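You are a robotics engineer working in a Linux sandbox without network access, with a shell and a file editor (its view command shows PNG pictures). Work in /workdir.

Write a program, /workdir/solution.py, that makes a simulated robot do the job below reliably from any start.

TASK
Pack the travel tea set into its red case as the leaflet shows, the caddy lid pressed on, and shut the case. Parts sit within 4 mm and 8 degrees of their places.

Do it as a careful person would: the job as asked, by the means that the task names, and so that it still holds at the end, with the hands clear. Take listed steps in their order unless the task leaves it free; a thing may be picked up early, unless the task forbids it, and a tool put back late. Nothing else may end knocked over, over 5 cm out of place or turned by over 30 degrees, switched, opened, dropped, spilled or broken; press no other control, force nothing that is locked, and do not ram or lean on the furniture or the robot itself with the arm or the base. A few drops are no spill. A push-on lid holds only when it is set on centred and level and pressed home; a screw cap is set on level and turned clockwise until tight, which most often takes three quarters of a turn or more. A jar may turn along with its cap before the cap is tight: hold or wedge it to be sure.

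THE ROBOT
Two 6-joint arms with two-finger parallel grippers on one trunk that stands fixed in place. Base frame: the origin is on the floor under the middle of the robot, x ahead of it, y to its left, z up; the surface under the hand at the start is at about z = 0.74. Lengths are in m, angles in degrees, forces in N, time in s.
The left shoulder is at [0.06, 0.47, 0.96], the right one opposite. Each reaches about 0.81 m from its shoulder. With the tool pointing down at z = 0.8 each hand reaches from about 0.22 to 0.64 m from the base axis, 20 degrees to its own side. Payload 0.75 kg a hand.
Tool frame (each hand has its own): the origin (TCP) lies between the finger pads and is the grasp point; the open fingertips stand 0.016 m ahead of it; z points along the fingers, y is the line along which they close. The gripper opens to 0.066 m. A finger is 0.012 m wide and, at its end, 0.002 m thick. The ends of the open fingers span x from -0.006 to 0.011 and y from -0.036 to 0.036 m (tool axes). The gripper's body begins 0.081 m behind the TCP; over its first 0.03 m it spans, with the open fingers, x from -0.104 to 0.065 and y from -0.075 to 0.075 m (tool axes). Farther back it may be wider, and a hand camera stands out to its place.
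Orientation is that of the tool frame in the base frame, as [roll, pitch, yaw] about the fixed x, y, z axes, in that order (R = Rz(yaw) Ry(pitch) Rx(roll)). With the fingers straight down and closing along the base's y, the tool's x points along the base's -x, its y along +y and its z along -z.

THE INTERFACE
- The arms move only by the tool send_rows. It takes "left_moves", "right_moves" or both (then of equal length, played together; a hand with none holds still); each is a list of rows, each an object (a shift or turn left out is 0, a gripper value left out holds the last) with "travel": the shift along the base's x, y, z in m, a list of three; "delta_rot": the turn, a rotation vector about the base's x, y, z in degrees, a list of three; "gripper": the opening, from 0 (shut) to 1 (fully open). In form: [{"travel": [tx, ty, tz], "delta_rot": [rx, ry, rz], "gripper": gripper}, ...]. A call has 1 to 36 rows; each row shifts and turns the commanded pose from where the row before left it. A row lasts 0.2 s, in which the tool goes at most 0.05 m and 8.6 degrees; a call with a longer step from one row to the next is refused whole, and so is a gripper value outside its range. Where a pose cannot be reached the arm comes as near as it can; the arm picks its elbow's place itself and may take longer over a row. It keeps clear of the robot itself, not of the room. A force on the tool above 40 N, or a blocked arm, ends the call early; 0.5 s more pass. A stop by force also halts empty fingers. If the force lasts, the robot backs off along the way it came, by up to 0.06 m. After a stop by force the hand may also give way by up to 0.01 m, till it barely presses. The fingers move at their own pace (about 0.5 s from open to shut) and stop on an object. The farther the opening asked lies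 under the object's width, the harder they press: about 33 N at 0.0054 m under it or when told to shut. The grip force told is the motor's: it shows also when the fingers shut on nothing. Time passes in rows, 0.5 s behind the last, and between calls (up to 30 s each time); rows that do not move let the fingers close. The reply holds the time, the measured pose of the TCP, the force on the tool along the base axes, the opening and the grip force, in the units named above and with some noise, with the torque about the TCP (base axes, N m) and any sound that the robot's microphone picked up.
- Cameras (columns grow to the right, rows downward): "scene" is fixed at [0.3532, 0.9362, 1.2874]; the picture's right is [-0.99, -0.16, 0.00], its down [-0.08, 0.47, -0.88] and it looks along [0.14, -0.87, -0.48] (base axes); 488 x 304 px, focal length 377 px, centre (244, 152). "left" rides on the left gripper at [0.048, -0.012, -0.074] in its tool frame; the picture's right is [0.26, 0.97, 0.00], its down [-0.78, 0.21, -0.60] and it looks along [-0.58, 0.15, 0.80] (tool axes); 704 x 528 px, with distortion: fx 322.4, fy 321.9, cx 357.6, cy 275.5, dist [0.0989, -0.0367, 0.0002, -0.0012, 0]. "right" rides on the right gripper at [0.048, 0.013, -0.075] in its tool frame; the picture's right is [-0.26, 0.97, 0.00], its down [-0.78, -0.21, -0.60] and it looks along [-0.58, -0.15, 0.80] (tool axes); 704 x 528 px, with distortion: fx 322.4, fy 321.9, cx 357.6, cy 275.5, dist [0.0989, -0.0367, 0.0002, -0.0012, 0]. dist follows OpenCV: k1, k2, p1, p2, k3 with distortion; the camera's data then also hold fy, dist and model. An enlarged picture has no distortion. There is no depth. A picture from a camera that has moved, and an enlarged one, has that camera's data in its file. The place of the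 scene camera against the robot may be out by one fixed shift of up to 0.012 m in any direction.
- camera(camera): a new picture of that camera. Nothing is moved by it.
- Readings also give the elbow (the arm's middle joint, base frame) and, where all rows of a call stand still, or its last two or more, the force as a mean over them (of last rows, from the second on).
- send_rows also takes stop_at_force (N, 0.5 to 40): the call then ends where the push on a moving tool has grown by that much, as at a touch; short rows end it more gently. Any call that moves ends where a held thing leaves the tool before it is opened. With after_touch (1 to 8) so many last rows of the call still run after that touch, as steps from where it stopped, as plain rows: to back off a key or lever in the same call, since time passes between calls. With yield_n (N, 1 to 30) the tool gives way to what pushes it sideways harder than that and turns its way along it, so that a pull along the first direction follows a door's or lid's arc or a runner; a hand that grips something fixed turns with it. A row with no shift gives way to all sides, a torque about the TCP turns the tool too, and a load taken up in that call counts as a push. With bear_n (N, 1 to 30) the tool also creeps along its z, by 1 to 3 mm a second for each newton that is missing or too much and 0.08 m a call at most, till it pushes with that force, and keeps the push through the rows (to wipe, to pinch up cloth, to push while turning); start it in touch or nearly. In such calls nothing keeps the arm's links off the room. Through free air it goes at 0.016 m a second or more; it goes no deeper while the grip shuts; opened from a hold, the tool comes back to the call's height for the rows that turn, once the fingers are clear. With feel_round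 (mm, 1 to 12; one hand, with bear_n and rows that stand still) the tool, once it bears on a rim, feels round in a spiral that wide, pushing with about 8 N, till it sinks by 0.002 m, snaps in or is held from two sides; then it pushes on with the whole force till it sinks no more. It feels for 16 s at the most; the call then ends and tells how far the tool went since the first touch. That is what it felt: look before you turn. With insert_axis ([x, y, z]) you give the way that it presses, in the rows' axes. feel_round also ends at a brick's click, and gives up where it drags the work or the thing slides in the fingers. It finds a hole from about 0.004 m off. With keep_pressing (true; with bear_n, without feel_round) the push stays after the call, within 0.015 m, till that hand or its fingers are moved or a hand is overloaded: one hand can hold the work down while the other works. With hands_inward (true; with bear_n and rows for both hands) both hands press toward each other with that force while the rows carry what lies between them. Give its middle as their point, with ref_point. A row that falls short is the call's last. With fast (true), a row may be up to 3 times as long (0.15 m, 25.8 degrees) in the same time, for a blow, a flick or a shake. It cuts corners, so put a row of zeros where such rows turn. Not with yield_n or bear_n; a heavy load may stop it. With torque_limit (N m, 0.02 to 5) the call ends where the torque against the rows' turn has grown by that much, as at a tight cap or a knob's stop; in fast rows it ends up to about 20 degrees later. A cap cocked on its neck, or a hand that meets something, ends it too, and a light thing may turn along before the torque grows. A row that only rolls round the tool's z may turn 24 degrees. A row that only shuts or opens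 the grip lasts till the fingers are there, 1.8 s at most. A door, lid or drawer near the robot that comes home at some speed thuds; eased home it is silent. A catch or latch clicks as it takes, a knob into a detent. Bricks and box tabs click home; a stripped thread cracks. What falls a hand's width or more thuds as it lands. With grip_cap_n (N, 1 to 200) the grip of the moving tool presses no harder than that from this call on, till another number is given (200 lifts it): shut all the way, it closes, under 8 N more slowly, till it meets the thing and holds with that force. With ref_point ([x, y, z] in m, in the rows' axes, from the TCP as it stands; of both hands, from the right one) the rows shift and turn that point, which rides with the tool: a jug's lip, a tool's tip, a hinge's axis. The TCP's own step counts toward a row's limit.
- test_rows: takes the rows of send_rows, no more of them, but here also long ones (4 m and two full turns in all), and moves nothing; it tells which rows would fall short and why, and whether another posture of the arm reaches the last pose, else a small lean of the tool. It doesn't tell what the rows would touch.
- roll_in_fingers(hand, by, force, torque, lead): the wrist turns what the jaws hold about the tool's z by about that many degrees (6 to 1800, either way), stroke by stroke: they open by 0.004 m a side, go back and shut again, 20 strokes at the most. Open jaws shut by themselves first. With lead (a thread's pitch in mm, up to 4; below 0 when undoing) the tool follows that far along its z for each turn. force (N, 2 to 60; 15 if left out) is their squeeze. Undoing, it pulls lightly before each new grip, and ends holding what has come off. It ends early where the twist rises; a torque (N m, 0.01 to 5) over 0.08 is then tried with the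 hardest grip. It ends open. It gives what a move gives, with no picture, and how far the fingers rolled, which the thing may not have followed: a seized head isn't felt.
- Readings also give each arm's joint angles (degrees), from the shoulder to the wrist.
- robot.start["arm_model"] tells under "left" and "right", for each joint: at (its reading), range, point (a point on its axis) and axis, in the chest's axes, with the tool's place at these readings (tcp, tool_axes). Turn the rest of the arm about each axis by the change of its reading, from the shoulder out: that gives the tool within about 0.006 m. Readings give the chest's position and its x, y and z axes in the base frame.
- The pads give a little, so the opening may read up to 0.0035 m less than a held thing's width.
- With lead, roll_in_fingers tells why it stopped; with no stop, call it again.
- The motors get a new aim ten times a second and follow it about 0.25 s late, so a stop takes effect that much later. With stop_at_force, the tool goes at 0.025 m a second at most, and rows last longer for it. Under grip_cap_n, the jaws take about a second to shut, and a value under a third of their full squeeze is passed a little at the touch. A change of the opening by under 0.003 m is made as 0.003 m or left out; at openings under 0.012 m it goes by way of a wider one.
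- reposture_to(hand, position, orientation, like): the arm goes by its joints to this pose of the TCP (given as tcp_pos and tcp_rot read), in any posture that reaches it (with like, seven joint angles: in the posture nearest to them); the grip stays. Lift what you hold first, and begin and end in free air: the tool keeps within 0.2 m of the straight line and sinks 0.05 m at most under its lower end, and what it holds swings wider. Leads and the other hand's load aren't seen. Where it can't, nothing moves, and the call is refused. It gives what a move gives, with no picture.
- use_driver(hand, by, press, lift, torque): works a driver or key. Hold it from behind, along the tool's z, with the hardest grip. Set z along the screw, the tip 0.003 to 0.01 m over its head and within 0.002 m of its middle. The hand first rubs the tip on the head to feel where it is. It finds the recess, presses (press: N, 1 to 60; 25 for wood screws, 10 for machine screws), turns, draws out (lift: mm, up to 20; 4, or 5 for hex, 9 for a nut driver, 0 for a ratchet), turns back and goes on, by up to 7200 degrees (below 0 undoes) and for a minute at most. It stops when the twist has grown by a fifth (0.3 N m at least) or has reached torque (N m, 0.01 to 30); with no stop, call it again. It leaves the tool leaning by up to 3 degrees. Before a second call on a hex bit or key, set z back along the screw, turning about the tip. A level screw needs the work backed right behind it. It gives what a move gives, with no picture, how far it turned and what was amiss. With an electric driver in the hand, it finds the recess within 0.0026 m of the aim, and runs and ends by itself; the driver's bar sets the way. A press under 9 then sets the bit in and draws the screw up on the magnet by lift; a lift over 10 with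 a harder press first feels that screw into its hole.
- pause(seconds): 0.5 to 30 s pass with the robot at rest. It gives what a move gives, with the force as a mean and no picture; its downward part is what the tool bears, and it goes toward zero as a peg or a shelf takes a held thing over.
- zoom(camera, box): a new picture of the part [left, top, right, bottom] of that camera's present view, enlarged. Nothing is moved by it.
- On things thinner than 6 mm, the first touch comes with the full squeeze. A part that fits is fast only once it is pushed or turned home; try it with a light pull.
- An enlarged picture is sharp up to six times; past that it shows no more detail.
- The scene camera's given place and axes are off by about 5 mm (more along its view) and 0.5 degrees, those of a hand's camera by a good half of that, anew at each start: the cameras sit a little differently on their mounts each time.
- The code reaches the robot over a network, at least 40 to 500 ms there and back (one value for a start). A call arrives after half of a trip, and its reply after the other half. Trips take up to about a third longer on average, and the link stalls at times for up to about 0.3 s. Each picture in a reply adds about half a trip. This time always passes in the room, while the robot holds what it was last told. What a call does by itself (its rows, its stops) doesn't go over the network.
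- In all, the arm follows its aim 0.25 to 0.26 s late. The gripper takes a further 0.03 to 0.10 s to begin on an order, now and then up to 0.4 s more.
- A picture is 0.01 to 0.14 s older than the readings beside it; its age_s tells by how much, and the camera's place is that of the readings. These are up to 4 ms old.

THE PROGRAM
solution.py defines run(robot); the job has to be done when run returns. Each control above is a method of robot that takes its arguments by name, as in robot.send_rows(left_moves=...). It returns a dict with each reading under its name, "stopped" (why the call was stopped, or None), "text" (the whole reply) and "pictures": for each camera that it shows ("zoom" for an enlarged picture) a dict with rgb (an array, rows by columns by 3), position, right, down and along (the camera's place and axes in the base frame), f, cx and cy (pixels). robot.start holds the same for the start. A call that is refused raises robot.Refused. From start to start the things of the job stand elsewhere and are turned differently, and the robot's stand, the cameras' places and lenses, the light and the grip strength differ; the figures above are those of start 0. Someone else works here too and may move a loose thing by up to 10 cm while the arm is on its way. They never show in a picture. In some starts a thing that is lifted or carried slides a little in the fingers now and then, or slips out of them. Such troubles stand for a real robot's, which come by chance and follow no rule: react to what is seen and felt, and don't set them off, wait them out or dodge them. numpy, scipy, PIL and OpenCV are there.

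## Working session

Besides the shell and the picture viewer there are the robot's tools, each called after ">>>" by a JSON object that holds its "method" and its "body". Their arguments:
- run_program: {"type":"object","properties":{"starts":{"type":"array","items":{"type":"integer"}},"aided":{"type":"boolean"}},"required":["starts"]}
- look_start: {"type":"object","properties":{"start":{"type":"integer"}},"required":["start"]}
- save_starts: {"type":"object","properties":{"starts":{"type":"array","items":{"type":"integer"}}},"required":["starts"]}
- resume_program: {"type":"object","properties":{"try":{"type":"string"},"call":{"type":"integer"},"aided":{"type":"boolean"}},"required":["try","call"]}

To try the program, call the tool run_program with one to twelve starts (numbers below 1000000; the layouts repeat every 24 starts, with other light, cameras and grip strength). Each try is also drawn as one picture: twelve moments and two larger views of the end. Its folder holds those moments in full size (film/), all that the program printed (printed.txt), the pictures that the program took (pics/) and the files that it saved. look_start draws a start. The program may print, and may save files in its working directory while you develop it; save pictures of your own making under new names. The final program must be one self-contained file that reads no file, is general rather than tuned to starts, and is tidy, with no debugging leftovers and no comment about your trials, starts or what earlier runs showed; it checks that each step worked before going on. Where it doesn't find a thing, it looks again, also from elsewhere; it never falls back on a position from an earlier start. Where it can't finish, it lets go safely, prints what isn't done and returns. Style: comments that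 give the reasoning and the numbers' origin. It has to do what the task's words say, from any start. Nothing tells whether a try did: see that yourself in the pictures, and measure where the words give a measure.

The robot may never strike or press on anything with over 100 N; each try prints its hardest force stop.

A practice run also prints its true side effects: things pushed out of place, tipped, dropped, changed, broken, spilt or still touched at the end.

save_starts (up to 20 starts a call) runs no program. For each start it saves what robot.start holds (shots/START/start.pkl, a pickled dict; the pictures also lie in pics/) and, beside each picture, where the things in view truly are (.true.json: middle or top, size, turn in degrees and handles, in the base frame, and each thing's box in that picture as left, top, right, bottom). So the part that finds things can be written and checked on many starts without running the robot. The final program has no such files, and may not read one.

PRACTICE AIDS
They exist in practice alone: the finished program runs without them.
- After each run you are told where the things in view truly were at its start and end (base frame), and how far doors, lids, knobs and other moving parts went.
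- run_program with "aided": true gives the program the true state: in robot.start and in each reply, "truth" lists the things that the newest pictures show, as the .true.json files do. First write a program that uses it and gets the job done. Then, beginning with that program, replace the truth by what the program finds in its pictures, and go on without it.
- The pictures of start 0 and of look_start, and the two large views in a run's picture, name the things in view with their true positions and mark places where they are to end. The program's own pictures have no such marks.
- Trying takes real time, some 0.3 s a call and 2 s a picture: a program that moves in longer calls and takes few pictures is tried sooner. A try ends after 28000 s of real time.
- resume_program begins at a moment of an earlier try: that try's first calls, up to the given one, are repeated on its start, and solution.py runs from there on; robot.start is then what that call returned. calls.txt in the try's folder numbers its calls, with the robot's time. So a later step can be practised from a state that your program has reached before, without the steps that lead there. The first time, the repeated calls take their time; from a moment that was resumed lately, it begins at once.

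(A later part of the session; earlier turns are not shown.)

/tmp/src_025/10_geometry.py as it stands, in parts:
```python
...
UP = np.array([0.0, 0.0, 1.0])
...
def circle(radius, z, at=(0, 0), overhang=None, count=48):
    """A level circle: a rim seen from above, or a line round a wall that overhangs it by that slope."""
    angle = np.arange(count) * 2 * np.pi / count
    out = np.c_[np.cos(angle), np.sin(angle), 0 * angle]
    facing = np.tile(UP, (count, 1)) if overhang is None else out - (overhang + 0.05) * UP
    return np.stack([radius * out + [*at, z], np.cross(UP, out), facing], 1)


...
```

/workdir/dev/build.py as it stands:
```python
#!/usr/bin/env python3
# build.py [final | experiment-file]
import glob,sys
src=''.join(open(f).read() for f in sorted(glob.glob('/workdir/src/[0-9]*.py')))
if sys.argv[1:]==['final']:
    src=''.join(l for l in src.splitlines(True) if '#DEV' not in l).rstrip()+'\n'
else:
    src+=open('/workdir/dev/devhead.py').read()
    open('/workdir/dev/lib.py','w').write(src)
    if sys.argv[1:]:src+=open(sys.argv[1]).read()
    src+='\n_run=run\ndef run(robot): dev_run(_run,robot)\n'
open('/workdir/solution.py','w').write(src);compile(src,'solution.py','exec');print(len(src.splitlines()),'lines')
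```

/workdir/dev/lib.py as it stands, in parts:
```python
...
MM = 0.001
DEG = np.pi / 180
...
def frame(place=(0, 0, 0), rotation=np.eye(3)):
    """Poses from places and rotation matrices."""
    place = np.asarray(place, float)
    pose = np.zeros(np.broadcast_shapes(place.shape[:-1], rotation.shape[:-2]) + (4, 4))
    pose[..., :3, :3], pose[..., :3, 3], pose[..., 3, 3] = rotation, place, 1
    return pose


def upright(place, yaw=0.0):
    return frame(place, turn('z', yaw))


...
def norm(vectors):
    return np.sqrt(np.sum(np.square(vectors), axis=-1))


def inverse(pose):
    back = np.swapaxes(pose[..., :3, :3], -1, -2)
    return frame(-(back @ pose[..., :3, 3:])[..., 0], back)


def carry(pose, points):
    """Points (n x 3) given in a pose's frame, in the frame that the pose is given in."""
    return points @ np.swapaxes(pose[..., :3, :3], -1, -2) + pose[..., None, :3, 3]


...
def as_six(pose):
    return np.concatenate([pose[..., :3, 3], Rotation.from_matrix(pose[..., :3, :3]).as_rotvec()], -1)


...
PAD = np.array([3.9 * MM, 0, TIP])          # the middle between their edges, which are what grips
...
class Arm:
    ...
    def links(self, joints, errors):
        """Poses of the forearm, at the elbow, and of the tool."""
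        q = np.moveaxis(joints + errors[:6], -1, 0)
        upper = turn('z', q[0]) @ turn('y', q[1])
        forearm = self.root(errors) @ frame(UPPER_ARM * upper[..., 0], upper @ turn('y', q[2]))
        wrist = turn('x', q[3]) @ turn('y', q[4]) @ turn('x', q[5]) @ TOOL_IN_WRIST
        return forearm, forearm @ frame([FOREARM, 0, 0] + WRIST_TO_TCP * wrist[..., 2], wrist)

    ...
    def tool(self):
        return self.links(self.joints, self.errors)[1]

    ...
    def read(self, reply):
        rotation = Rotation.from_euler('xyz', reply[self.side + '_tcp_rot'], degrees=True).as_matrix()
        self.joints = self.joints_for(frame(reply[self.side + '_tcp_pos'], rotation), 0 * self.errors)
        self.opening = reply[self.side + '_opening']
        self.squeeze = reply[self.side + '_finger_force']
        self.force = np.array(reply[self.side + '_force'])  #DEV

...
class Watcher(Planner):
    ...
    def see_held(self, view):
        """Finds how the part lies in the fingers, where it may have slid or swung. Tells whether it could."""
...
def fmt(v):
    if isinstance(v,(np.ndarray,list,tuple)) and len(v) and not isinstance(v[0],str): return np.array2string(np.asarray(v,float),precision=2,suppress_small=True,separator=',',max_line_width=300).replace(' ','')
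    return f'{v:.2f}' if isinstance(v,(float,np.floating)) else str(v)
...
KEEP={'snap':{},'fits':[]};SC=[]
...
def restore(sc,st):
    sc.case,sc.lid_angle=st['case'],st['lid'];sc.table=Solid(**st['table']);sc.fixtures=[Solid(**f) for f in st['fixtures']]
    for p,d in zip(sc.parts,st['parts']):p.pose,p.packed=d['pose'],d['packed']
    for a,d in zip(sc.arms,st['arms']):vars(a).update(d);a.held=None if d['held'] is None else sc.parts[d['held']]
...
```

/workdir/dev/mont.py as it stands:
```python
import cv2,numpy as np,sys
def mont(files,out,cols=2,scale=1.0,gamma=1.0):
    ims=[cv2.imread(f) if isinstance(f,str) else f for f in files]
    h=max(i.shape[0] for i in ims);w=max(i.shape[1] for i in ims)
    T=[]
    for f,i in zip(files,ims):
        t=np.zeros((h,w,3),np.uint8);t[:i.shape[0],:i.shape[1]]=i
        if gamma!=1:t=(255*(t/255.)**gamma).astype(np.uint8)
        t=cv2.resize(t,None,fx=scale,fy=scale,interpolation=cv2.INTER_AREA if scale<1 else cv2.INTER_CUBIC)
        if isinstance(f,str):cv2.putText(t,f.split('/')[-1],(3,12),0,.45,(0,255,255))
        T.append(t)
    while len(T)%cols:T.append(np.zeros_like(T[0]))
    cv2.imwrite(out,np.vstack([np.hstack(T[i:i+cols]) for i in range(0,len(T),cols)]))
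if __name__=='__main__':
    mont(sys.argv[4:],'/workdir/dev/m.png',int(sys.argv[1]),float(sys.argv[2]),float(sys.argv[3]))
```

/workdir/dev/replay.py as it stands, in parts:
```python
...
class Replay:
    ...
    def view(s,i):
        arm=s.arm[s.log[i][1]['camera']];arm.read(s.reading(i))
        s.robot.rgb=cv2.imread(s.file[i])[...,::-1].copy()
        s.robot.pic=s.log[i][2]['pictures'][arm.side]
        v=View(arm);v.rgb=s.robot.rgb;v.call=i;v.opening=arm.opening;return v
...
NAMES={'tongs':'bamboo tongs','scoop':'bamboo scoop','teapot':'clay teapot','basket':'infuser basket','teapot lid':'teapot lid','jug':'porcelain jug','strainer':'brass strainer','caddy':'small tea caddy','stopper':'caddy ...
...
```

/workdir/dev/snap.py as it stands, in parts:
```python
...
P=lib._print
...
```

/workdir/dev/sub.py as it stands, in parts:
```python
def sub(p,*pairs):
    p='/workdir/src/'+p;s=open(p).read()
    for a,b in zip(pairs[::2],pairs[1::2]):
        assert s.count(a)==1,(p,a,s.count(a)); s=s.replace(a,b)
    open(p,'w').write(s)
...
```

```bash
cd /workdir && cat dev/devhead.py dev/snap.py dev/tr.py dev/n.sh dev/tro.sh dev/sub.py; ls runs | tail -30
```

```text
# ---- DEV ----
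import pickle, time
LOG=[];NOTES=[]
def fmt(v):
    if isinstance(v,(np.ndarray,list,tuple)) and len(v) and not isinstance(v[0],str): return np.array2string(np.asarray(v,float),precision=2,suppress_small=True,separator=',',max_line_width=300).replace(' ','')
    return f'{v:.2f}' if isinstance(v,(float,np.floating)) else str(v)
def note(*a,**k):
    s=f'[{len(LOG)}] '+' '.join(map(fmt,a))+' '+' '.join(f'{n}={fmt(v)}' for n,v in k.items());NOTES.append(s)
    if globals().get('ECHO'):_print(s)
_print=print
def print(*a,**k):
    note("PRINT",*a)
    if not str(a[0]).startswith(('Trouble','A view')):_print(str(a[0])[:60])
class Recorder:
    def __init__(s,r): s._r=r;s.start=r.start;s.Refused=r.Refused
    def __getattr__(s,n):
        def call(**k):
            o=getattr(s._r,n)(**k);e=dict(o);e['pictures']={c:{a:b for a,b in p.items() if a!='rgb'} for c,p in o['pictures'].items()}
            LOG.append((n,k,e))
            if o['stopped']:note('STOPPED',o['stopped'])
            for line in o['text'].split('\n'):
                if 'sound' in line or 'heard' in line:note('SOUND',line)
            return o
        return call
def truth_of(name):
    for n,k,o in LOG[::-1]:
        if o['pictures']: return [t for t in o.get('truth',[]) if t['name'].endswith(name)]
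    return []
def dev_run(f,robot):
    t0=time.time();c0=time.process_time()
    try: f(Recorder(robot))
    finally:
        note('real',time.time()-t0,'cpu',time.process_time()-c0)
        st=dict(robot.start);st['pictures']={c:{a:b for a,b in p.items() if a!='rgb'} for c,p in st['pictures'].items()}
        pickle.dump((st,LOG,globals().get('KEEP')),open('log.pkl','wb'));open('notes.txt','w').write('\n'.join(NOTES)+'\n')
KEEP={'snap':{},'fits':[]};SC=[]
def state_of(sc):
    ix=lambda p:None if p is None else sc.parts.index(p)
    return pickle.loads(pickle.dumps(dict(case=sc.case,lid=sc.lid_angle,table=vars(sc.table),fixtures=[vars(f) for f in sc.fixtures],
      parts=[{k:v for k,v in vars(p).items() if k in('pose','packed','offset','name')} for p in sc.parts],
      arms=[{**{k:v for k,v in vars(a).items() if k not in('robot','lens')},'held':ix(a.held)} for a in sc.arms])))
def restore(sc,st):
    sc.case,sc.lid_angle=st['case'],st['lid'];sc.table=Solid(**st['table']);sc.fixtures=[Solid(**f) for f in st['fixtures']]
    for p,d in zip(sc.parts,st['parts']):p.pose,p.packed=d['pose'],d['packed']
    for a,d in zip(sc.arms,st['arms']):vars(a).update(d);a.held=None if d['held'] is None else sc.parts[d['held']]
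_si=Scene.__init__
def _sinit(s,robot): _si(s,robot);SC[:]=[s]
Scene.__init__=_sinit
_vi=View.__init__
def _vinit(s,arm):
    _vi(s,arm);s.call=len(LOG)-1
    if LOG:KEEP['snap'][s.call]=state_of(SC[0])
View.__init__=_vinit
def mark(label): KEEP['snap'][label]=state_of(SC[0]);KEEP.setdefault('marks',{})[label]=len(LOG);note('=====',label,'t',next((o['clock'] for n,k,o in LOG[::-1] if 'clock' in o),0))
def shown(label,view,outline,fit,six):
    KEEP['fits'].append((view.call,label,outline[:,0].astype('f4')[view.trace(outline,fit.pose)[2]],fit.pose,fit.hits,fit.share))
    note('  see',label,f'{fit.hits}/{fit.seen}',np.round(six/([MM]*3+[DEG]*3),1))
def resumed(cls,robot,folder,label):
    st,_,keep=pickle.load(open(f'/workdir/runs/{folder}/log.pkl','rb'))
    for p in st['pictures'].values():p['rgb']=np.zeros((528,704,3))
    now=robot.start;robot.start=robot._r.start=st;sc=cls(robot);restore(sc,keep['snap'][label])
    return sc
TRACE=[]
def trace():
    note('    low',len(TRACE),' '.join('%.1f,%.1f,%.1f'%tuple(-o/MM) for o in TRACE[-7:]));KEEP.setdefault('low',[]).append((len(LOG),np.array(TRACE)));TRACE.clear()
from replay import *
import sys,warnings;warnings.simplefilter('ignore')
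P=lib._print
def load(run,label):
    R=Replay(run);sc=R.scene;sc.__class__=Packer;restore(sc,R.keep['snap'][label]);sc.R=R;return sc
def draw(sc,path=(),pts=()):
    im=np.full((330,560,3),255,np.uint8);px=lambda p:np.int32(np.c_[(0.65-p[:,1])*400,(0.95-p[:,0])*400])
    def poly(s,c):cv2.polylines(im,[cv2.convexHull(px(s.corners()))],True,c,1)
    for c in path:
        for s in case_solids(c)[0:6:5]:poly(s,(200,220,255))
    for s in sc.solids()+[sc.table]:poly(s,(0,0,0))
    for p in sc.parts:
        if p.pose is not None:cv2.putText(im,p.name[:2]+p.name[-2:],tuple(px(p.pose[None,:3,3])[0]-(10,0)),0,.33,(0,0,200))
    for q in pts:cv2.circle(im,tuple(px(q[None])[0]),1,(0,160,0))
    return im
# tr.py RUN a b name... : truth of things at each picture
import pickle,sys
st,L,K=pickle.load(open(f'/workdir/runs/{sys.argv[1]}/log.pkl','rb'));last={}
for i,(n,k,o) in enumerate(L):
    if int(sys.argv[2])<=i+1<=int(sys.argv[3]) and o['pictures']:
        s=[]
        for t in o.get('truth',[]):
            if any(t['name'].endswith(x) for x in sys.argv[4:]):
                d=f"{t['name'].split()[-1]} {t['centre']} z{t.get('foot_top_z')} yaw{t.get('yaw')} "+' '.join(f'{a}={t[a]}' for a in ('tilt','now','lean') if a in t)
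                if d not in last:s.append(d)
                last[d]=1
        if s:print(i+1,' | '.join(s))
#!/bin/bash
# n.sh RUN a b [pattern] : notes between calls a and b
awk -v a=$2 -v b=$3 '{k=substr($1,2)+0; if(k>=a&&k<=b)print}' /workdir/runs/$1/notes.txt | grep -E "${4:-.}" | grep -v "find \|  slid" | sed 's/  */ /g' | cut -c1-${5:-150}
#!/bin/bash
# tro.sh RUN : troubles per start, repeated ones folded
for d in /workdir/runs/$1_start*; do echo "--- $(basename $d) $(grep real $d/notes.txt)"; grep -E "PRINT" $d/notes.txt | sed 's/PRINT //; s/Trouble: //; s/(the readings.*//; s/; the commanded.*//' | awk '{k=$1; $1=""; if($0!=p){if(n)print k0,p,"x"n; p=$0;k0=k;n=0} n++} END{print k0,p,"x"n}' | cut -c1-${2:-120}; done
def sub(p,*pairs):
    p='/workdir/src/'+p;s=open(p).read()
    for a,b in zip(pairs[::2],pairs[1::2]):
        assert s.count(a)==1,(p,a,s.count(a)); s=s.replace(a,b)
    open(p,'w').write(s)
def cut(p,a,b,new):
    p='/workdir/src/'+p;s=open(p).read();i=s.index(a);j=s.index(b,i) if b else len(s)
    open(p,'w').write(s[:i]+new+s[j:])
019_start4
020_start1
021_start4
022_start1
022_start14
022_start3
022_start4
022_start7
022_start9
023_start0
023_start10
023_start11
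023_start12
023_start2
023_start5
023_start6
023_start8
024_start0
025_start11
025_start13
025_start15
025_start16
025_start17
025_start18
025_start19
025_start2
025_start20
025_start21
025_start22
025_start23
```

```bash
cd /workdir/dev && cat > t67.py <<'E'
# traces of the last lowering in each seating
from snap import *
kinds=sys.argv[1].split(',')
for f in [f for r in sys.argv[2:] for f in sorted(glob.glob(f'/workdir/runs/{r}_start*'))]:
    R=Replay(f);F=R.keep['fits'];lows=R.keep.get('low',[])
    for k,(c,label,pts,pose,hits,share) in enumerate(F[:-1]):
        if label=='held' and F[k+1][0]==c and F[k+1][1]=='case':
            a=next(a for a in R.keep['snap'][c]['arms'] if a['held'] is not None);part=R.scene.parts[a['held']]
            nxt=next((g for g in F[k+2:] if g[1] in('held',part.name)),None)
            if nxt is None or nxt[1]=='held' or part.kind not in kinds:continue
            L=[l for m,l in lows if m<=nxt[0]][-3:]
            base=[part.depth+2.5*MM,part.depth-3*MM,-MM]
            g=inverse(a['hold']);tilt=np.arcsin(g[2,0])/DEG
            P(f[-11:],part.name,c,'tilt %.0f'%-tilt,' | '.join(' '.join('%.1f'%((b-o[2])/MM) for o in l) for l,b in zip(L,base)))
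E
python3 t67.py teapot,basket,jug,caddy 025
```

```text
025_start11 teapot 216 tilt 20 21.7 22.0 22.6 19.2 18.9 18.0 | 18.0 14.8 14.8 15.3 15.2 14.0 12.9 | 12.9 5.5 5.7
025_start11 basket 254 tilt 11 43.7 43.8 44.2 40.6 38.1 34.2 | 34.2 34.1 34.1 32.0 | 32.0 30.5
025_start11 jug 338 tilt 35 22.8 24.2 25.9 24.6 20.3 17.4 | 17.4 17.2 11.9 | 11.9 10.0
025_start11 caddy 438 tilt 26 24.8 24.8 25.3 23.8 22.7 20.1 18.3 | 18.3 16.5 15.0 12.9 | 12.9 6.6 1.6 0.2 0.2 -0.0 -0.1
025_start13 teapot 212 tilt 20 21.8 21.9 22.0 20.6 21.1 16.6 | 16.6 13.4 | 13.4 10.6 9.7
025_start13 basket 246 tilt 11 43.7 41.0 35.5 | 35.5 34.1 34.3 34.3 32.5 32.4 32.4 32.3 | 32.3 31.5
025_start13 jug 327 tilt 26 21.2 21.3 21.5 21.0 20.5 13.8 | 13.8 13.8 13.8 13.8 13.8 13.5 12.2 | 12.2 7.7 6.4
025_start13 jug 370 tilt 10 24.4 19.5 19.7 18.9 | 18.9 16.8 16.0 15.9 11.1 | 11.1 11.2
025_start13 jug 406 tilt 10 21.6 22.8 22.8 21.0 17.2 | 17.2 13.4 | 13.4 12.3
025_start15 teapot 498 tilt 31 23.3 22.6 21.6 19.6 16.9 | 16.9 17.2 16.5 16.3 16.5 15.5 13.8 13.8 12.8 | 12.8 11.8
025_start15 basket 540 tilt 11 44.1 44.3 43.1 41.8 41.8 36.0 | 36.0 29.5 | 29.5 29.3
025_start15 jug 618 tilt 26 23.6 26.5 27.3 21.3 17.9 | 17.9 17.8 15.0 14.6 14.5 12.6 | 12.6 12.9
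025_start15 caddy 801 tilt 51 21.4 21.5 22.3 22.8 21.4 19.1 16.6 | 16.6 16.4 15.6 15.1 15.1 14.5 14.5 14.5 | 14.5 14.4
025_start16 teapot 159 tilt 15 25.2 25.7 25.9 22.6 16.4 | 16.4 16.2 16.3 16.4 13.2 | 13.2 12.6
025_start16 basket 194 tilt 16 40.4 40.5 38.9 35.5 | 35.5 35.7 35.9 32.2 | 32.2 31.6
025_start16 jug 276 tilt 24 23.4 23.8 23.1 19.9 16.5 | 16.5 15.8 15.6 15.6 15.8 11.9 | 11.9 11.3
025_start17 teapot 450 tilt 19 23.6 24.8 25.3 26.0 22.4 17.5 | 17.5 16.4 16.3 16.2 16.1 13.5 11.2 | 11.2 9.3
025_start17 teapot 489 tilt 22 22.9 23.1 21.2 20.8 17.9 | 17.9 17.8 17.6 14.3 14.0 13.8 13.8 12.7 | 12.7 10.0 7.5 1.2 1.0 0.5
025_start17 basket 533 tilt 36 44.4 42.8 38.4 38.1 38.3 38.0 35.4 | 35.4 35.8 36.0 35.0 34.0 34.1 33.1 33.1 29.9 | 29.9 28.4
025_start17 jug 656 tilt 26 24.4 24.7 23.5 21.1 17.5 | 17.5 17.3 15.5 15.4 15.3 14.6 14.7 14.1 | 14.1 13.6
025_start17 caddy 770 tilt 26 23.2 23.9 24.4 23.6 22.3 19.7 18.1 | 18.1 16.7 15.7 14.5 12.8 | 12.8 6.8 2.2 -0.3 -0.3 -0.4 -0.4 -0.6
025_start18 teapot 267 tilt 14 25.0 26.6 19.6 19.1 19.2 19.5 19.8 19.0 15.6 | 15.6 12.9 | 12.9 12.7
025_start18 basket 314 tilt 22 44.7 45.1 45.0 45.9 40.8 38.8 38.9 38.4 35.0 | 35.0 33.5 33.7 32.5 31.4 | 31.4 30.0
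025_start18 jug 392 tilt 25 27.5 25.6 21.6 20.4 17.1 | 17.1 17.1 17.0 16.4 15.5 13.4 | 13.4 10.6 10.5
025_start18 caddy 551 tilt 41 22.3 22.7 22.6 21.4 21.2 19.1 16.3 | 16.3 16.1 15.3 15.1 12.4 | 12.4 6.7 2.3 0.0 0.1 0.1 0.2
025_start19 teapot 190 tilt 19 24.0 24.2 23.6 20.8 18.8 | 18.8 17.6 15.0 14.9 14.5 11.0 | 11.0 10.5
025_start19 basket 225 tilt 26 40.7 41.0 41.9 39.6 38.6 32.2 | 32.2 | 32.2 31.8
025_start19 jug 329 tilt 27 25.5 24.6 18.3 | 18.3 18.3 17.0 16.5 16.0 15.6 13.0 | 13.0 12.3
025_start19 caddy 405 tilt 36 23.2 24.0 24.0 21.5 20.9 18.7 | 18.7 16.8 16.5 14.7 12.8 | 12.8 8.0 2.6 0.5 0.4 0.3 0.3
/025_start2 teapot 219 tilt 30 23.4 25.0 26.1 22.8 15.6 | 15.6 15.6 15.5 15.6 13.8 13.6 9.8 | 9.8 10.2
/025_start2 basket 258 tilt 16 44.2 44.6 42.5 39.1 38.6 38.6 38.7 38.7 36.8 | 36.8 34.3 33.8 31.2 | 31.2 29.1 24.0 18.8 14.3 7.5 4.3 0.5 -0.2 -0.3 -0.3 -0.3
/025_start2 jug 361 tilt 15 24.2 24.5 25.0 20.3 12.9 | 12.9 | 12.9 11.0
/025_start2 caddy 443 tilt 30 25.4 20.8 20.1 19.4 19.3 18.9 | 18.9 18.9 19.2 16.1 13.3 | 13.3 10.7 9.2
025_start20 teapot 166 tilt 36 23.2 23.2 23.9 24.8 24.7 22.9 17.7 | 17.7 15.2 14.9 14.7 15.0 11.7 | 11.7 9.5 4.6 0.2 0.2 0.0 0.1
025_start20 basket 211 tilt 16 41.7 42.0 42.2 42.6 38.7 34.2 | 34.2 33.9 31.9 | 31.9 29.1 27.4
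025_start20 jug 282 tilt 30 24.9 25.6 26.1 27.1 22.6 15.4 | 15.4 15.0 15.2 14.7 11.1 | 11.1 11.5
025_start20 caddy 352 tilt 41 23.5 24.0 25.2 23.9 21.3 18.1 | 18.1 16.8 15.7 14.6 14.5 12.4 | 12.4 7.4 3.0 -0.6
025_start21 teapot 249 tilt 20 24.9 27.4 27.8 22.4 18.4 | 18.4 17.2 17.2 17.2 15.8 15.7 13.8 12.0 | 12.0 9.2 4.7 0.5 0.2 0.2 0.1
025_start22 teapot 165 tilt 35 25.6 25.5 25.9 25.9 21.7 19.0 18.6 | 18.6 18.0 18.3 16.9 13.7 12.5 | 12.5 8.7 5.4 0.9 0.9 0.8
025_start22 basket 208 tilt 26 43.9 43.4 40.8 40.0 39.9 38.1 36.8 | 36.8 36.4 35.1 33.5 32.5 31.3 | 31.3 26.7 21.6 16.5 12.0 5.8 1.6 1.1 0.6
025_start22 jug 340 tilt 19 21.6 21.7 22.8 23.1 23.7 17.2 | 17.2 14.4 13.0 | 13.0 10.4 9.2
025_start22 caddy 446 tilt 11 22.8 22.9 24.6 22.4 21.9 18.8 | 18.8 16.8 14.2 13.9 13.7 11.8 | 11.8 8.9 4.3 1.1 -0.3 -0.3 -0.4 -0.4 -0.4
025_start23 teapot 288 tilt 46 23.0 23.9 24.6 25.2 21.1 18.8 | 18.8 17.3 17.2 14.6 15.0 15.0 12.3 | 12.3 7.8 2.3 0.2 0.1 0.1 0.0
025_start23 basket 342 tilt 11 43.7 43.3 39.4 38.2 38.2 38.2 37.2 | 37.2 36.9 36.2 34.3 32.1 | 32.1 31.5
025_start23 jug 417 tilt 20 23.3 23.6 25.7 25.0 21.8 16.0 | 16.0 14.6 14.5 13.6 12.3 | 12.3 10.0 6.5 2.0 -0.1 -0.1 -0.1 -0.0
025_start23 caddy 501 tilt 46 23.3 23.6 24.2 25.0 22.6 20.9 16.1 | 16.1 16.0 15.6 12.7 | 12.7 6.4 3.1 0.5 0.5 0.4
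```

```bash
cd /workdir/dev && python3 t66.py 022 023 025; cat t64.py; cat replay.py; ./n.sh 025_start15 770 812
```

```text
tongs 30 left [-0.2,2.5,4.2,6.2] -20:4(1.5) -15:1(1.5) -5:11(1.1) 0:11223(6.6) 5:11111(3.1) 10:11111122(4.3) 15:114(3.4) 20:2(0.6) 25:12(1.5) 30:12(0.7)
scoop 26 left [0.3,1.,4.1,4.2] -5:1(0.7) 0:1(0.5) 5:11111111111(1.5) 10:1111111(1.3) 15:111(1.7) 20:1(0.4) 45:1(2.1) 55:1(0.6)
teapot 22 left [1.,10.5,13.6,15.] -15:1(0.6) 10:1(0.8) 15:11(0.6) 20:1112233(1.6) 25:11(0.7) 30:133(1.2) 35:112(1.6) 40:1(2.0) 45:18(0.9)
basket 20 left [0.7,30.2,32.5,32.8] 10:11111223(1.6) 15:11111(1.1) 20:12(1.0) 25:111(1.3) 30:2(1.7) 35:1(0.8)
teapot lid 24 left [-0.1,2.5,4.9,5.] -35:13(1.8) 0:2(1.3) 10:122(1.3) 15:113(1.4) 20:11(0.6) 25:112(0.7) 30:11122(1.9) 35:2(1.0) 40:111(1.0) 60:1(1.0)
jug 22 left [0.3,12.2,13.5,14.6] 10:112(9.8) 15:122(0.8) 20:111(0.4) 25:11112223(1.2) 30:113(0.6) 35:13(1.0)
strainer 18 left [-1.,3.6,10.2,10.6] 5:11(0.6) 10:111111(0.9) 15:113(1.1) 20:11(1.0) 25:1(0.4) 35:11(1.0) 40:1(1.1) 45:1(1.2)
caddy 18 left [0.1,0.9,10.6,15.4] 10:11(1.4) 20:1(1.7) 25:11(1.6) 30:1123(1.1) 35:11(2.2) 40:114(12.0) 45:1(0.9) 50:116(7.9)
stopper 16 left [0.8,4.1,5.1,5.9] -50:1(0.5) -40:11(1.2) -30:2(0.7) 0:11(1.0) 5:2(1.0) 10:1(1.2) 20:11(0.7) 35:227(0.9) 40:22(0.5) 45:1(0.4)
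caddy lid 15 left [0.5,2.6,9.3,9.6] 5:1111(1.0) 10:111111112(1.6) 15:15(1.0)
cup 60 left [0.1,0.6,1.1,13.6] -5:11(0.8) 0:1111111(0.9) 5:111111112(1.4) 10:111111111111111111111111111111111(1.3) 15:1(1.8) 20:11(1.5) 25:3(0.5) 30:11(0.8) 35:11(1.5) 45:1(0.7)
# held part relative to case: believed minus true, at each aim; and the last lowering offsets
from snap import *
import collections
E=collections.defaultdict(list)
for run in sys.argv[2:]:
    R=Replay(run);F=R.keep['fits'];lows=R.keep['low']
    for k,(c,label,pts,pose,hits,share) in enumerate(F[:-1]):
        if label=='held' and F[k+1][0]==c and F[k+1][1]=='case':
            a=next(a for a in R.keep['snap'][c]['arms'] if a['held'] is not None);part=R.scene.parts[a['held']]
            bel=inverse(F[k+1][3])@pose@frame(-PAD)@a['hold']@frame(part.height/2*UP)
            T=R.log[c][2].get('truth',[]);tc=[t for t in T if t['name']=='tea case'];tp=[t for t in T if t['name']==NAMES[part.kind]]
            if not tc or not tp or part.kind not in sys.argv[1]:continue
            tru=carry(inverse(upright((*tc[0]['centre'][:2],.77),tc[0]['yaw']*DEG)),np.array([tp[0]['centre']]))[0]
            Rc=F[k+1][3][:3,:3];L=[l for n,l in lows if n>c][:3]
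            nxt=next(f for f in F[k+2:] if f[1] in('held',part.name));nc=[f for f in F if f[0]==nxt[0] and f[1]=='case'];last=[f for f in F if f[0]==nxt[0] and f[1]==nxt[1]][-1]
            P(run[9:],c+1,part.name,'err',fmt(((bel[:3,3]-tru)/MM).round(1)),'low',*[fmt((-l[-1]@Rc/MM).round(1)) for l in L[:3 if nxt[1]!='held' else 2]],'RETRY' if nxt[1]=='held' else fmt((as_six(inverse(nc[0][3]@part.offset)@last[3])[:3]/MM).round(1)))
# offline replay of a run's pictures as View objects
import glob,pickle,cv2,numpy as np,re
import lib
from lib import *
class Fake:
    Refused=Exception
    def __init__(s,start): s.start=start;s.rgb=None
    def camera(s,camera): return {'pictures':{camera:dict(s.pic,rgb=s.rgb)}}
class Replay:
    def __init__(s,folder):
        s.folder=folder=folder if '/' in folder else '/workdir/runs/'+folder
        s.start,s.log,s.keep=pickle.load(open(folder+'/log.pkl','rb'))
        for c,p in s.start['pictures'].items(): p['rgb']=cv2.imread(f'{folder}/pics/000_{c}.png')[...,::-1].copy()
        s.robot=Fake(s.start);s.scene=Scene(s.robot)
        s.arm={a.side:a for a in s.scene.arms}
        files=sorted((f for f in glob.glob(folder+'/pics/*.png') if '/000_' not in f),key=lambda f:int(re.findall(r'/(\d+)_\w+\.png',f)[0]))
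        calls=[i for i,(n,k,o) in enumerate(s.log) if n in('camera','zoom')]
        s.file=dict(zip(calls,files));s.calls=calls
        if s.keep and 'errors' in s.keep:
            for a,e in zip(s.scene.arms,s.keep['errors']):a.errors=np.r_[e,np.zeros(len(a.errors)-len(e))]
            s.scene.case=s.keep['case']
    def reading(s,i):
        for j in range(i,-1,-1):
            if 'left_tcp_pos' in s.log[j][2]:return s.log[j][2]
        return s.start
    def view(s,i):
        arm=s.arm[s.log[i][1]['camera']];arm.read(s.reading(i))
        s.robot.rgb=cv2.imread(s.file[i])[...,::-1].copy()
        s.robot.pic=s.log[i][2]['pictures'][arm.side]
        v=View(arm);v.rgb=s.robot.rgb;v.call=i;v.opening=arm.opening;return v
    def truth(s,lo=0,hi=None):
        out=[]
        for n,k,o in s.log[lo:hi]:
            for t in o.get('truth',[]):
                if not any(u['name']==t['name'] and np.allclose(u['centre'],t['centre'],atol=.004) for u in out):out.append(t)
        return out
def bright(v,g=.6): return (255*(v.rgb[...,::-1]/255)**g).astype(np.uint8).copy()
NAMES={'tongs':'bamboo tongs','scoop':'bamboo scoop','teapot':'clay teapot','basket':'infuser basket','teapot lid':'teapot lid','jug':'porcelain jug','strainer':'brass strainer','caddy':'small tea caddy','stopper':'caddy stopper','caddy lid':'caddy lid','cup':'small tea cup'}
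KIND={v:k for k,v in NAMES.items()}
def true_poses(T):
    return [(KIND[t['name']],upright((*t['centre'][:2],t['foot_top_z'][0]),t['yaw']*DEG)@frame((0,{'clay teapot':.007,'porcelain jug':.005}.get(t['name'],0),0))) for t in T if t['name'] in KIND]
[771] low 7 1.9,-0.3,4.5 2.1,-1.0,5.1 1.8,-0.2,3.8 1.3,0.1,2.0 -0.2,-1.4,2.5 0.2,-2.1,3.1 -0.2,-0.9,-0.0 
[782] low 12 0.2,-1.2,3.3 0.6,-0.8,2.4 0.9,-0.9,2.4 1.0,-1.1,2.3 0.7,-1.1,2.0 0.8,-1.1,2.1 0.7,-1.2,2.1 
[784] see held 133/163 [-0.1,-0.1,0.1,-0.,0.,0.1] 
[784] see case 18/24 [-0.2,-0.8,0.4,0.,-0.,0.1] 
[793] low 8 1.3,0.3,9.8 1.1,-0.8,8.0 1.6,-2.3,9.2 0.2,-2.4,6.5 0.2,-2.5,4.8 0.3,-2.2,2.5 -0.2,-1.7,-0.0 
[800] low 8 -0.6,-1.4,3.8 -1.1,-0.5,1.9 -0.8,-0.7,1.9 -0.5,-0.8,1.9 -0.2,-1.3,1.9 0.3,-1.5,1.7 0.4,-1.7,1.6 
[802] see held 132/162 [0.2,0.3,-0.3,-0.,0.1,0.] 
[802] see case 13/25 [0.3,0.1,0.4,-0.,-0.1,0.8] 
[810] low 7 -1.0,-0.7,2.9 -0.9,-0.7,3.0 -0.5,-2.0,3.8 0.2,-2.6,4.3 0.7,-1.7,2.9 0.9,-0.7,0.6 0.4,0.3,-1.9 
```

```bash
cd /workdir/dev && cat > t68.py <<'E'
# held fits whose error against the truth is large
from snap import *
for f in [f for r in sys.argv[1:] for f in sorted(glob.glob(f'/workdir/runs/{r}_start*'))]:
    R=Replay(f);F=R.keep['fits'];prev=''
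    for k,(c,label,pts,pose,hits,share) in enumerate(F[:-1]):
        if label=='held':
            S=R.keep['snap'][c];a=next(a for a in S['arms'] if a['held'] is not None);part=R.scene.parts[a['held']]
            pp=pose@frame(-PAD)@a['hold']@frame((0,{'teapot':-.007,'jug':-.005}.get(part.name,0),part.height/2))
            T=R.log[c][2].get('truth',[]);tp=[t for t in T if t['name']==NAMES[part.kind]]
            arm=R.arm[a['side']];arm.errors=a['errors'];tool=arm.links(a['joints'],a['errors'])[1]
            six=as_six(inverse(tool@frame(PAD))@pose)/([MM]*3+[DEG]*3)
            if not tp:continue
            e=min([(pp[:3,3]-t['centre'])/MM for t in tp],key=norm)
            g=inverse(a['hold'])
            s=f"{f[14:]} {c+1} {part.name} tilt {-np.arcsin(g[2,0])/DEG:.0f} {hits} {share:.2f} move {fmt(six.round(1))} err {fmt(e.round(1))}"
            if norm(six[:3])>4.5 or abs(six[4])>12 or share<0.5:P(s)
E
python3 t68.py 023 025
```

```text
023_start10 317 jug tilt 6 118 0.86 move [0.5,0.,5.1,-0.4,0.4,0.7] err [-1.1,0.6,-0.5]
023_start11 89 tongs tilt 36 61 0.46 move [-8.7,-0.2,-8.2,0.6,16.6,-0.3] err [11.,-3.7,12.6]
023_start6 490 teapot lid tilt 40 41 0.46 move [1.9,-0.4,3.7,0.4,19.,-0.5] err [-0.3,0.5,-3.1]
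023_start8 89 tongs tilt -5 51 0.61 move [-0.6,-0.2,4.6,-0.4,-10.5,-0.1] err [4.8,-6.2,-2.9]
025_start15 327 tongs tilt 6 80 0.61 move [2.5,0.,5.3,-0.1,-5.9,0.4] err [-9.9,1.6,-8.1]
025_start15 329 tongs tilt -0 84 0.68 move [5.6,-0.2,0.3,-0.3,-2.4,-0.4] err [-11.,-4.7,-8.2]
025_start15 711 caddy tilt 55 93 0.56 move [-6.7,-0.8,7.3,-0.,-5.3,-0.] err [-12.4,-6.8,0.3]
025_start18 94 tongs tilt 0 72 0.78 move [-2.7,1.2,4.3,-0.7,-4.6,1.] err [5.4,-4.2,-3.6]
025_start18 474 caddy tilt 55 97 0.57 move [-6.7,-0.6,5.3,-0.5,-6.6,0.6] err [0.1,-11.8,2.]
025_start18 1002 tongs tilt -21 78 0.82 move [-3.6,0.6,-3.2,1.3,3.4,-0.4] err [4.3,0.7,-3.6]
```

```bash
cd /workdir/dev && cat show.py; ./n.sh 025_start15 700 760 'see'; ./n.sh 025_start18 465 505 'see|PRINT'; python3 show.py 025_start15 2 1 711 723 ; cp m.png m1.png;  python3 show.py 025_start18 2 1 474 94
```

```text
# show.py RUN cols scale call[:x0,y0,x1,y1] ...   overlays of the fits made in those pictures
from replay import *
from mont import mont
import sys
R=Replay(sys.argv[1]);ims=[];sc=float(sys.argv[3])
for a in sys.argv[4:]:
    a,*box=a.split(':');i=max(c for c in R.calls if c<int(a));im=cv2.imread(R.file[i]);im=(255*(im/255)**.6).astype(np.uint8)
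    x0,y0,x1,y1=map(int,box[0].split(',')) if box else (0,0,704,528)
    im=cv2.resize(im[y0:y1,x0:x1],None,fx=sc,fy=sc,interpolation=cv2.INTER_CUBIC if sc>1 else cv2.INTER_AREA)
    restore(R.scene,R.keep['snap'][i]);v=R.view(i)
    for c,label,pts,pose,hits,share in R.keep['fits']:
        if c==i:
            for q in (v.pixels(carry(pose,pts))+.5-(x0,y0))*sc-.5:cv2.circle(im,tuple(np.int32(np.round(q))),1,(0,255,0) if label in('held','case') else (0,0,255),-1)
    cv2.putText(im,a,(3,14),0,.5,(0,255,255));ims.append(im)
mont(ims,'/workdir/dev/m.png',int(sys.argv[2]))
[708] see caddy 55/80 [0.1,0.6,0.8,0.,-0.,-0.] 
[711] see held 93/166 [-6.7,-0.8,7.3,-0.,-5.3,-0.] 
[714] see held 134/162 [2.3,0.6,-0.1,-0.3,1.1,0.2] 
[714] see case 17/24 [-0.4,-0.2,0.4,0.,-0.,-0.5] 
[730] see held 133/164 [-0.3,-0.1,0.3,-0.1,-0.1,0.1] 
[730] see case 17/24 [-0.3,-0.7,0.5,0.,-0.,-0.] 
[748] see held 134/162 [0.3,-0.1,-0.4,0.1,0.1,-0.1] 
[748] see case 16/25 [0.1,0.,-0.,-0.,0.,0.] 
[471] see caddy 55/83 [-1.,-1.4,0.5,0.,0.,0.] 
[474] see held 97/171 [-6.7,-0.6,5.3,-0.5,-6.6,0.6] 
[478] see held 111/168 [-0.2,-1.3,0.1,0.5,-0.,-0.2] 
[478] see case 19/27 [-0.2,0.,0.1,0.,0.,-0.3] 
[488] see held 108/168 [0.,0.,0.,0.1,-0.2,-0.] 
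[488] see case 12/25 [-0.,-0.4,-0.1,0.,0.,-0.4] 
[503] see held 108/167 [-0.5,-0.5,0.8,-0.6,0.4,0.9] 
[503] see case 10/28 [-1.8,-3.6,0.5,0.,-0.,-0.2] 
[503] PRINT Trouble: the case is not where it was 
```

View /workdir/dev/m1.png

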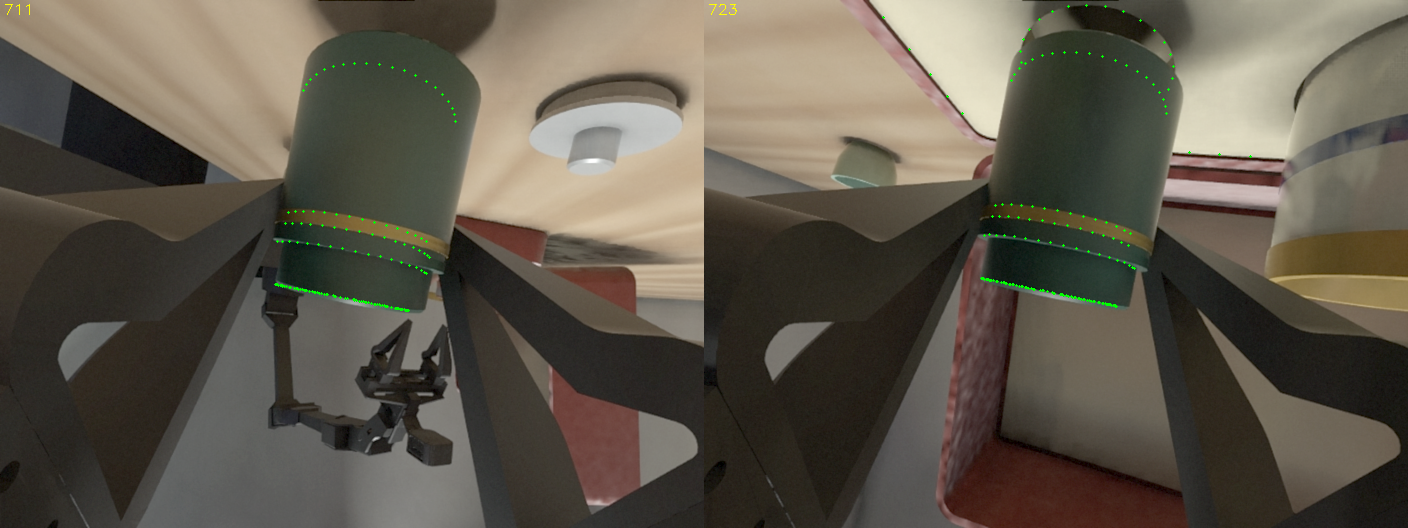

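```bash
cd /workdir/dev && cat > t69.py <<'E'
# see_held again on the stored views, chained; errors against the truth
from snap import *
import collections
E=collections.defaultdict(list)
for f in [f for r in sys.argv[1:] for f in sorted(glob.glob(f'/workdir/runs/{r}_start*'))]:
    R=Replay(f);sc=R.scene;sc.__class__=Packer;F=R.keep['fits'];old=new=None
    for k,(c,label,pts,pose,hits,share) in enumerate(F[:-1]):
        if label!='held':continue
        restore(sc,R.keep['snap'][c]);arm=next(a for a in sc.arms if a.held);part=arm.held
        stored=arm.hold
        if old is not None and np.allclose(old,stored,atol=1e-6):arm.hold=new
        v=R.view(c);old=inverse(v.tool)@pose@frame(-PAD)@stored
        try:sc.see_held(v)
        except Trouble:continue
        new=arm.hold;sh=lib.KEEP['fits'][-1][5]
        tp=[t for t in R.log[c][2].get('truth',[]) if t['name']==NAMES[part.kind]]
        if not tp:continue
        pp=part.pose@frame((0,{'teapot':-.007,'jug':-.005}.get(part.name,0),part.height/2))
        e=min([(pp[:3,3]-t['centre'])/MM for t in tp],key=norm)
        E[part.kind].append((norm(e),sh,f[14:17]+'_'+f[23:],c+1,-np.arcsin(inverse(new)[2,0])/DEG))
for k,v in E.items():
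    v.sort(reverse=True);P(k,len(v),fmt(np.percentile([x[0] for x in v],[50,90]).round(1)),'share',fmt(np.percentile([x[1] for x in v],[0,10,50])),'n>4:',sum(x[0]>4 for x in v),' '.join('%.1f(%.2f %s@%d t%.0f)'%x for x in list({x[2]:x for x in v[::-1] if x[0]>4}.values())[::-1][:5]))
E
python3 build.py; time python3 t69.py 025 > /tmp/a.txt & 
sleep 3; cd /workdir/dev; python3 - <<'E'
from sub import *
sub('10_geometry.py','''    """A level circle: a rim seen from above, or a line round a wall that overhangs it by that slope."""
''','''    """A level circle: a rim seen from above, or a line round a wall that overhangs it by that slope.

    Seen edge on, a rim's far half would fall on its near half, so it only counts from 8 degrees up.
    """
''',"np.tile(UP, (count, 1)) if overhang is None","UP + 0.14 * out if overhang is None")
E
python3 build.py; python3 t69.py 025 > /tmp/b.txt; wait; cat /tmp/a.txt; echo; cat /tmp/b.txt
```

```text
2336 lines
2339 lines
tongs 53 [6.1,8.9] share [0.61,0.71,0.82] n>4: 47 14.6(0.68 025_15@329 t-3) 14.5(0.79 025_16@90 t9) 8.6(0.86 025_11@94 t21) 8.1(0.83 025_21@146 t-6) 6.1(0.83 025_19@93 t29)
scoop 28 [5.3,6.9] share [0.77,0.81,0.88] n>4: 17 8.0(0.89 025_15@409 t6) 11.0(0.83 025_21@212 t5) 6.0(0.91 025_2@153 t11) 5.8(0.81 025_13@153 t6) 6.9(0.88 025_18@196 t4)
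teapot 44 [4.5,7.6] share [0.81,0.85,0.91] n>4: 27 6.3(0.87 025_23@289 t46) 8.2(0.96 025_15@473 t31) 7.5(0.97 025_11@204 t20) 8.9(1.00 025_21@248 t20) 8.0(0.90 025_16@160 t15)
basket 23 [4.8,8.4] share [0.91,0.92,0.96] n>4: 14 9.5(0.97 025_15@537 t11) 13.5(0.91 025_16@193 t16) 7.8(0.95 025_11@252 t11) 7.7(0.93 025_18@313 t22) 6.9(0.99 025_2@257 t16)
teapot lid 28 [3.9,7.3] share [0.58,0.67,0.75] n>4: 13 8.6(0.75 025_15@573 t26) 6.3(0.64 025_18@350 t58) 8.9(0.82 025_16@236 t11) 5.6(0.82 025_17@569 t14) 6.9(0.74 025_11@288 t23)
jug 36 [4.2,9.6] share [0.69,0.83,0.9] n>4: 22 9.2(0.91 025_15@619 t26) 11.2(0.84 025_16@274 t24) 7.6(0.82 025_11@337 t35) 6.7(0.89 025_18@383 t25) 10.0(0.89 025_23@414 t20)
strainer 21 [4.4,8.2] share [0.8,0.84,0.98] n>4: 13 8.6(0.98 025_15@667 t16) 5.9(0.88 025_18@435 t36) 6.3(0.98 025_11@373 t6) 5.4(0.80 025_17@696 t46) 4.3(1.00 025_2@391 t11)
caddy 38 [3.9,12.6] share [0.56,0.65,0.84] n>4: 18 14.2(0.56 025_15@711 t50) 8.3(0.85 025_23@498 t46) 8.5(0.90 025_11@403 t11) 18.0(0.65 025_18@503 t48) 4.8(0.83 025_2@422 t30)
stopper 24 [3.2,7.8] share [0.77,0.8,0.86] n>4: 10 8.2(0.87 025_23@535 t36) 7.1(0.90 025_11@472 t40) 8.1(0.84 025_18@586 t45) 4.5(0.82 025_17@844 t21) 8.1(0.96 025_2@476 t36)
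caddy lid 21 [3.7,6.] share [0.95,0.96,0.99] n>4: 9 4.7(0.97 025_18@648 t11) 6.3(1.00 025_17@897 t11) 6.1(0.99 025_11@600 t17)
cup 68 [3.7,6.6] share [0.75,0.9,0.96] n>4: 30 9.3(0.99 025_23@650 t11) 6.8(0.97 025_11@690 t10) 7.8(1.00 025_2@601 t11) 6.7(1.00 025_18@736 t11) 4.5(0.97 025_20@492 t5)

tongs 53 [6.1,8.9] share [0.61,0.71,0.82] n>4: 47 14.6(0.68 025_15@329 t-3) 14.5(0.79 025_16@90 t9) 8.6(0.86 025_11@94 t21) 8.1(0.83 025_21@146 t-6) 6.1(0.83 025_19@93 t29)
scoop 28 [5.3,6.9] share [0.77,0.82,0.89] n>4: 17 8.0(0.90 025_15@409 t6) 11.0(0.86 025_21@212 t6) 6.0(0.91 025_2@153 t11) 5.8(0.81 025_13@153 t6) 6.9(0.90 025_18@196 t4)
teapot 44 [4.5,7.6] share [0.82,0.85,0.91] n>4: 27 8.2(0.96 025_15@473 t31) 6.1(0.86 025_23@289 t45) 7.5(0.97 025_11@204 t20) 8.9(1.00 025_21@248 t20) 8.0(0.90 025_16@160 t15)
basket 23 [4.8,8.4] share [0.91,0.92,0.96] n>4: 14 9.5(0.97 025_15@537 t11) 13.5(0.91 025_16@193 t16) 7.8(0.95 025_11@252 t11) 7.7(0.93 025_18@313 t22) 6.9(0.99 025_2@257 t16)
teapot lid 28 [3.9,7.3] share [0.58,0.67,0.75] n>4: 13 8.6(0.75 025_15@573 t26) 8.9(0.82 025_16@236 t11) 5.8(0.62 025_18@350 t47) 5.6(0.82 025_17@569 t14) 6.9(0.74 025_11@288 t23)
jug 36 [4.2,9.6] share [0.69,0.83,0.9] n>4: 22 9.2(0.91 025_15@619 t26) 11.2(0.84 025_16@274 t24) 7.6(0.82 025_11@337 t35) 6.7(0.89 025_18@383 t25) 10.0(0.89 025_23@414 t20)
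strainer 21 [4.4,8.2] share [0.8,0.84,0.98] n>4: 13 8.6(0.98 025_15@667 t16) 5.9(0.88 025_18@435 t36) 6.3(0.98 025_11@373 t6) 5.4(0.80 025_17@696 t46) 4.3(1.00 025_2@391 t11)
caddy 38 [5.7,8.9] share [0.77,0.81,0.86] n>4: 24 8.3(0.84 025_23@498 t45) 12.4(0.77 025_18@503 t53) 8.5(0.88 025_15@711 t56) 8.5(0.90 025_11@403 t11) 4.8(0.83 025_2@422 t30)
stopper 24 [3.2,7.8] share [0.77,0.8,0.86] n>4: 10 8.2(0.87 025_23@535 t36) 7.1(0.90 025_11@472 t40) 8.1(0.84 025_18@586 t45) 4.5(0.82 025_17@844 t21) 8.1(0.96 025_2@476 t36)
caddy lid 21 [3.7,6.] share [0.95,0.96,0.99] n>4: 9 4.7(0.97 025_18@648 t11) 6.3(1.00 025_17@897 t11) 6.1(0.99 025_11@600 t17)
cup 68 [3.7,6.6] share [0.75,0.9,0.96] n>4: 30 9.3(0.99 025_23@650 t11) 6.8(0.97 025_11@690 t10) 7.8(1.00 025_2@601 t11) 6.7(1.00 025_18@736 t11) 4.5(0.97 025_20@492 t5)
real	0m21.710s
user	0m20.437s
sys	0m0.973s
```

```bash
cd /workdir/dev && python3 - <<'E'
s=open('t69.py').read()
s=s.replace("        e=min([(pp[:3,3]-t['centre'])/MM for t in tp],key=norm)\n","""        tc=[t for t in R.log[c][2].get('truth',[]) if t['name']=='tea case']
        if not tc or F[k+1][:2]!=(c,'case'):continue
        e=min([((inverse(F[k+1][3])@pp)[:3,3]-carry(inverse(upright((*tc[0]['centre'][:2],.77),tc[0]['yaw']*DEG)),np.array([t['centre']]))[0])[:2]/MM for t in tp],key=norm)
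""").replace('>4','>2')
open('t69.py','w').write(s)
E
python3 t69.py 023 025
```

```text
tongs 38 [1.1,3.5] share [0.67,0.69,0.82] n>2: 10 6.6(0.68 025_15@329 t-3) 3.4(0.81 025_23@128 t12) 2.8(0.68 023_12@122 t1) 3.0(0.84 023_6@92 t7) 3.9(0.72 025_18@966 t-19)
scoop 22 [0.7,1.2] share [0.74,0.8,0.88] n>2: 0 
teapot 36 [0.8,1.3] share [0.83,0.86,0.93] n>2: 2 2.3(0.86 023_5@249 t40) 2.1(0.86 025_17@451 t19)
basket 22 [0.6,1.3] share [0.92,0.94,0.97] n>2: 1 2.4(0.99 023_12@287 t11)
teapot lid 24 [1.,1.6] share [0.57,0.63,0.75] n>2: 0 
jug 29 [0.6,1.1] share [0.74,0.84,0.91] n>2: 1 9.8(0.74 025_13@371 t10)
strainer 17 [0.6,1.1] share [0.84,0.93,0.98] n>2: 0 
caddy 26 [1.4,6.4] share [0.77,0.8,0.86] n>2: 9 12.4(0.77 025_18@503 t53) 2.2(0.81 025_19@406 t36) 6.2(0.91 025_15@784 t55)
stopper 19 [0.8,1.2] share [0.78,0.81,0.88] n>2: 0 
caddy lid 19 [0.9,1.3] share [0.95,0.96,0.98] n>2: 0 
cup 59 [0.7,1.3] share [0.81,0.85,0.96] n>2: 0 
```

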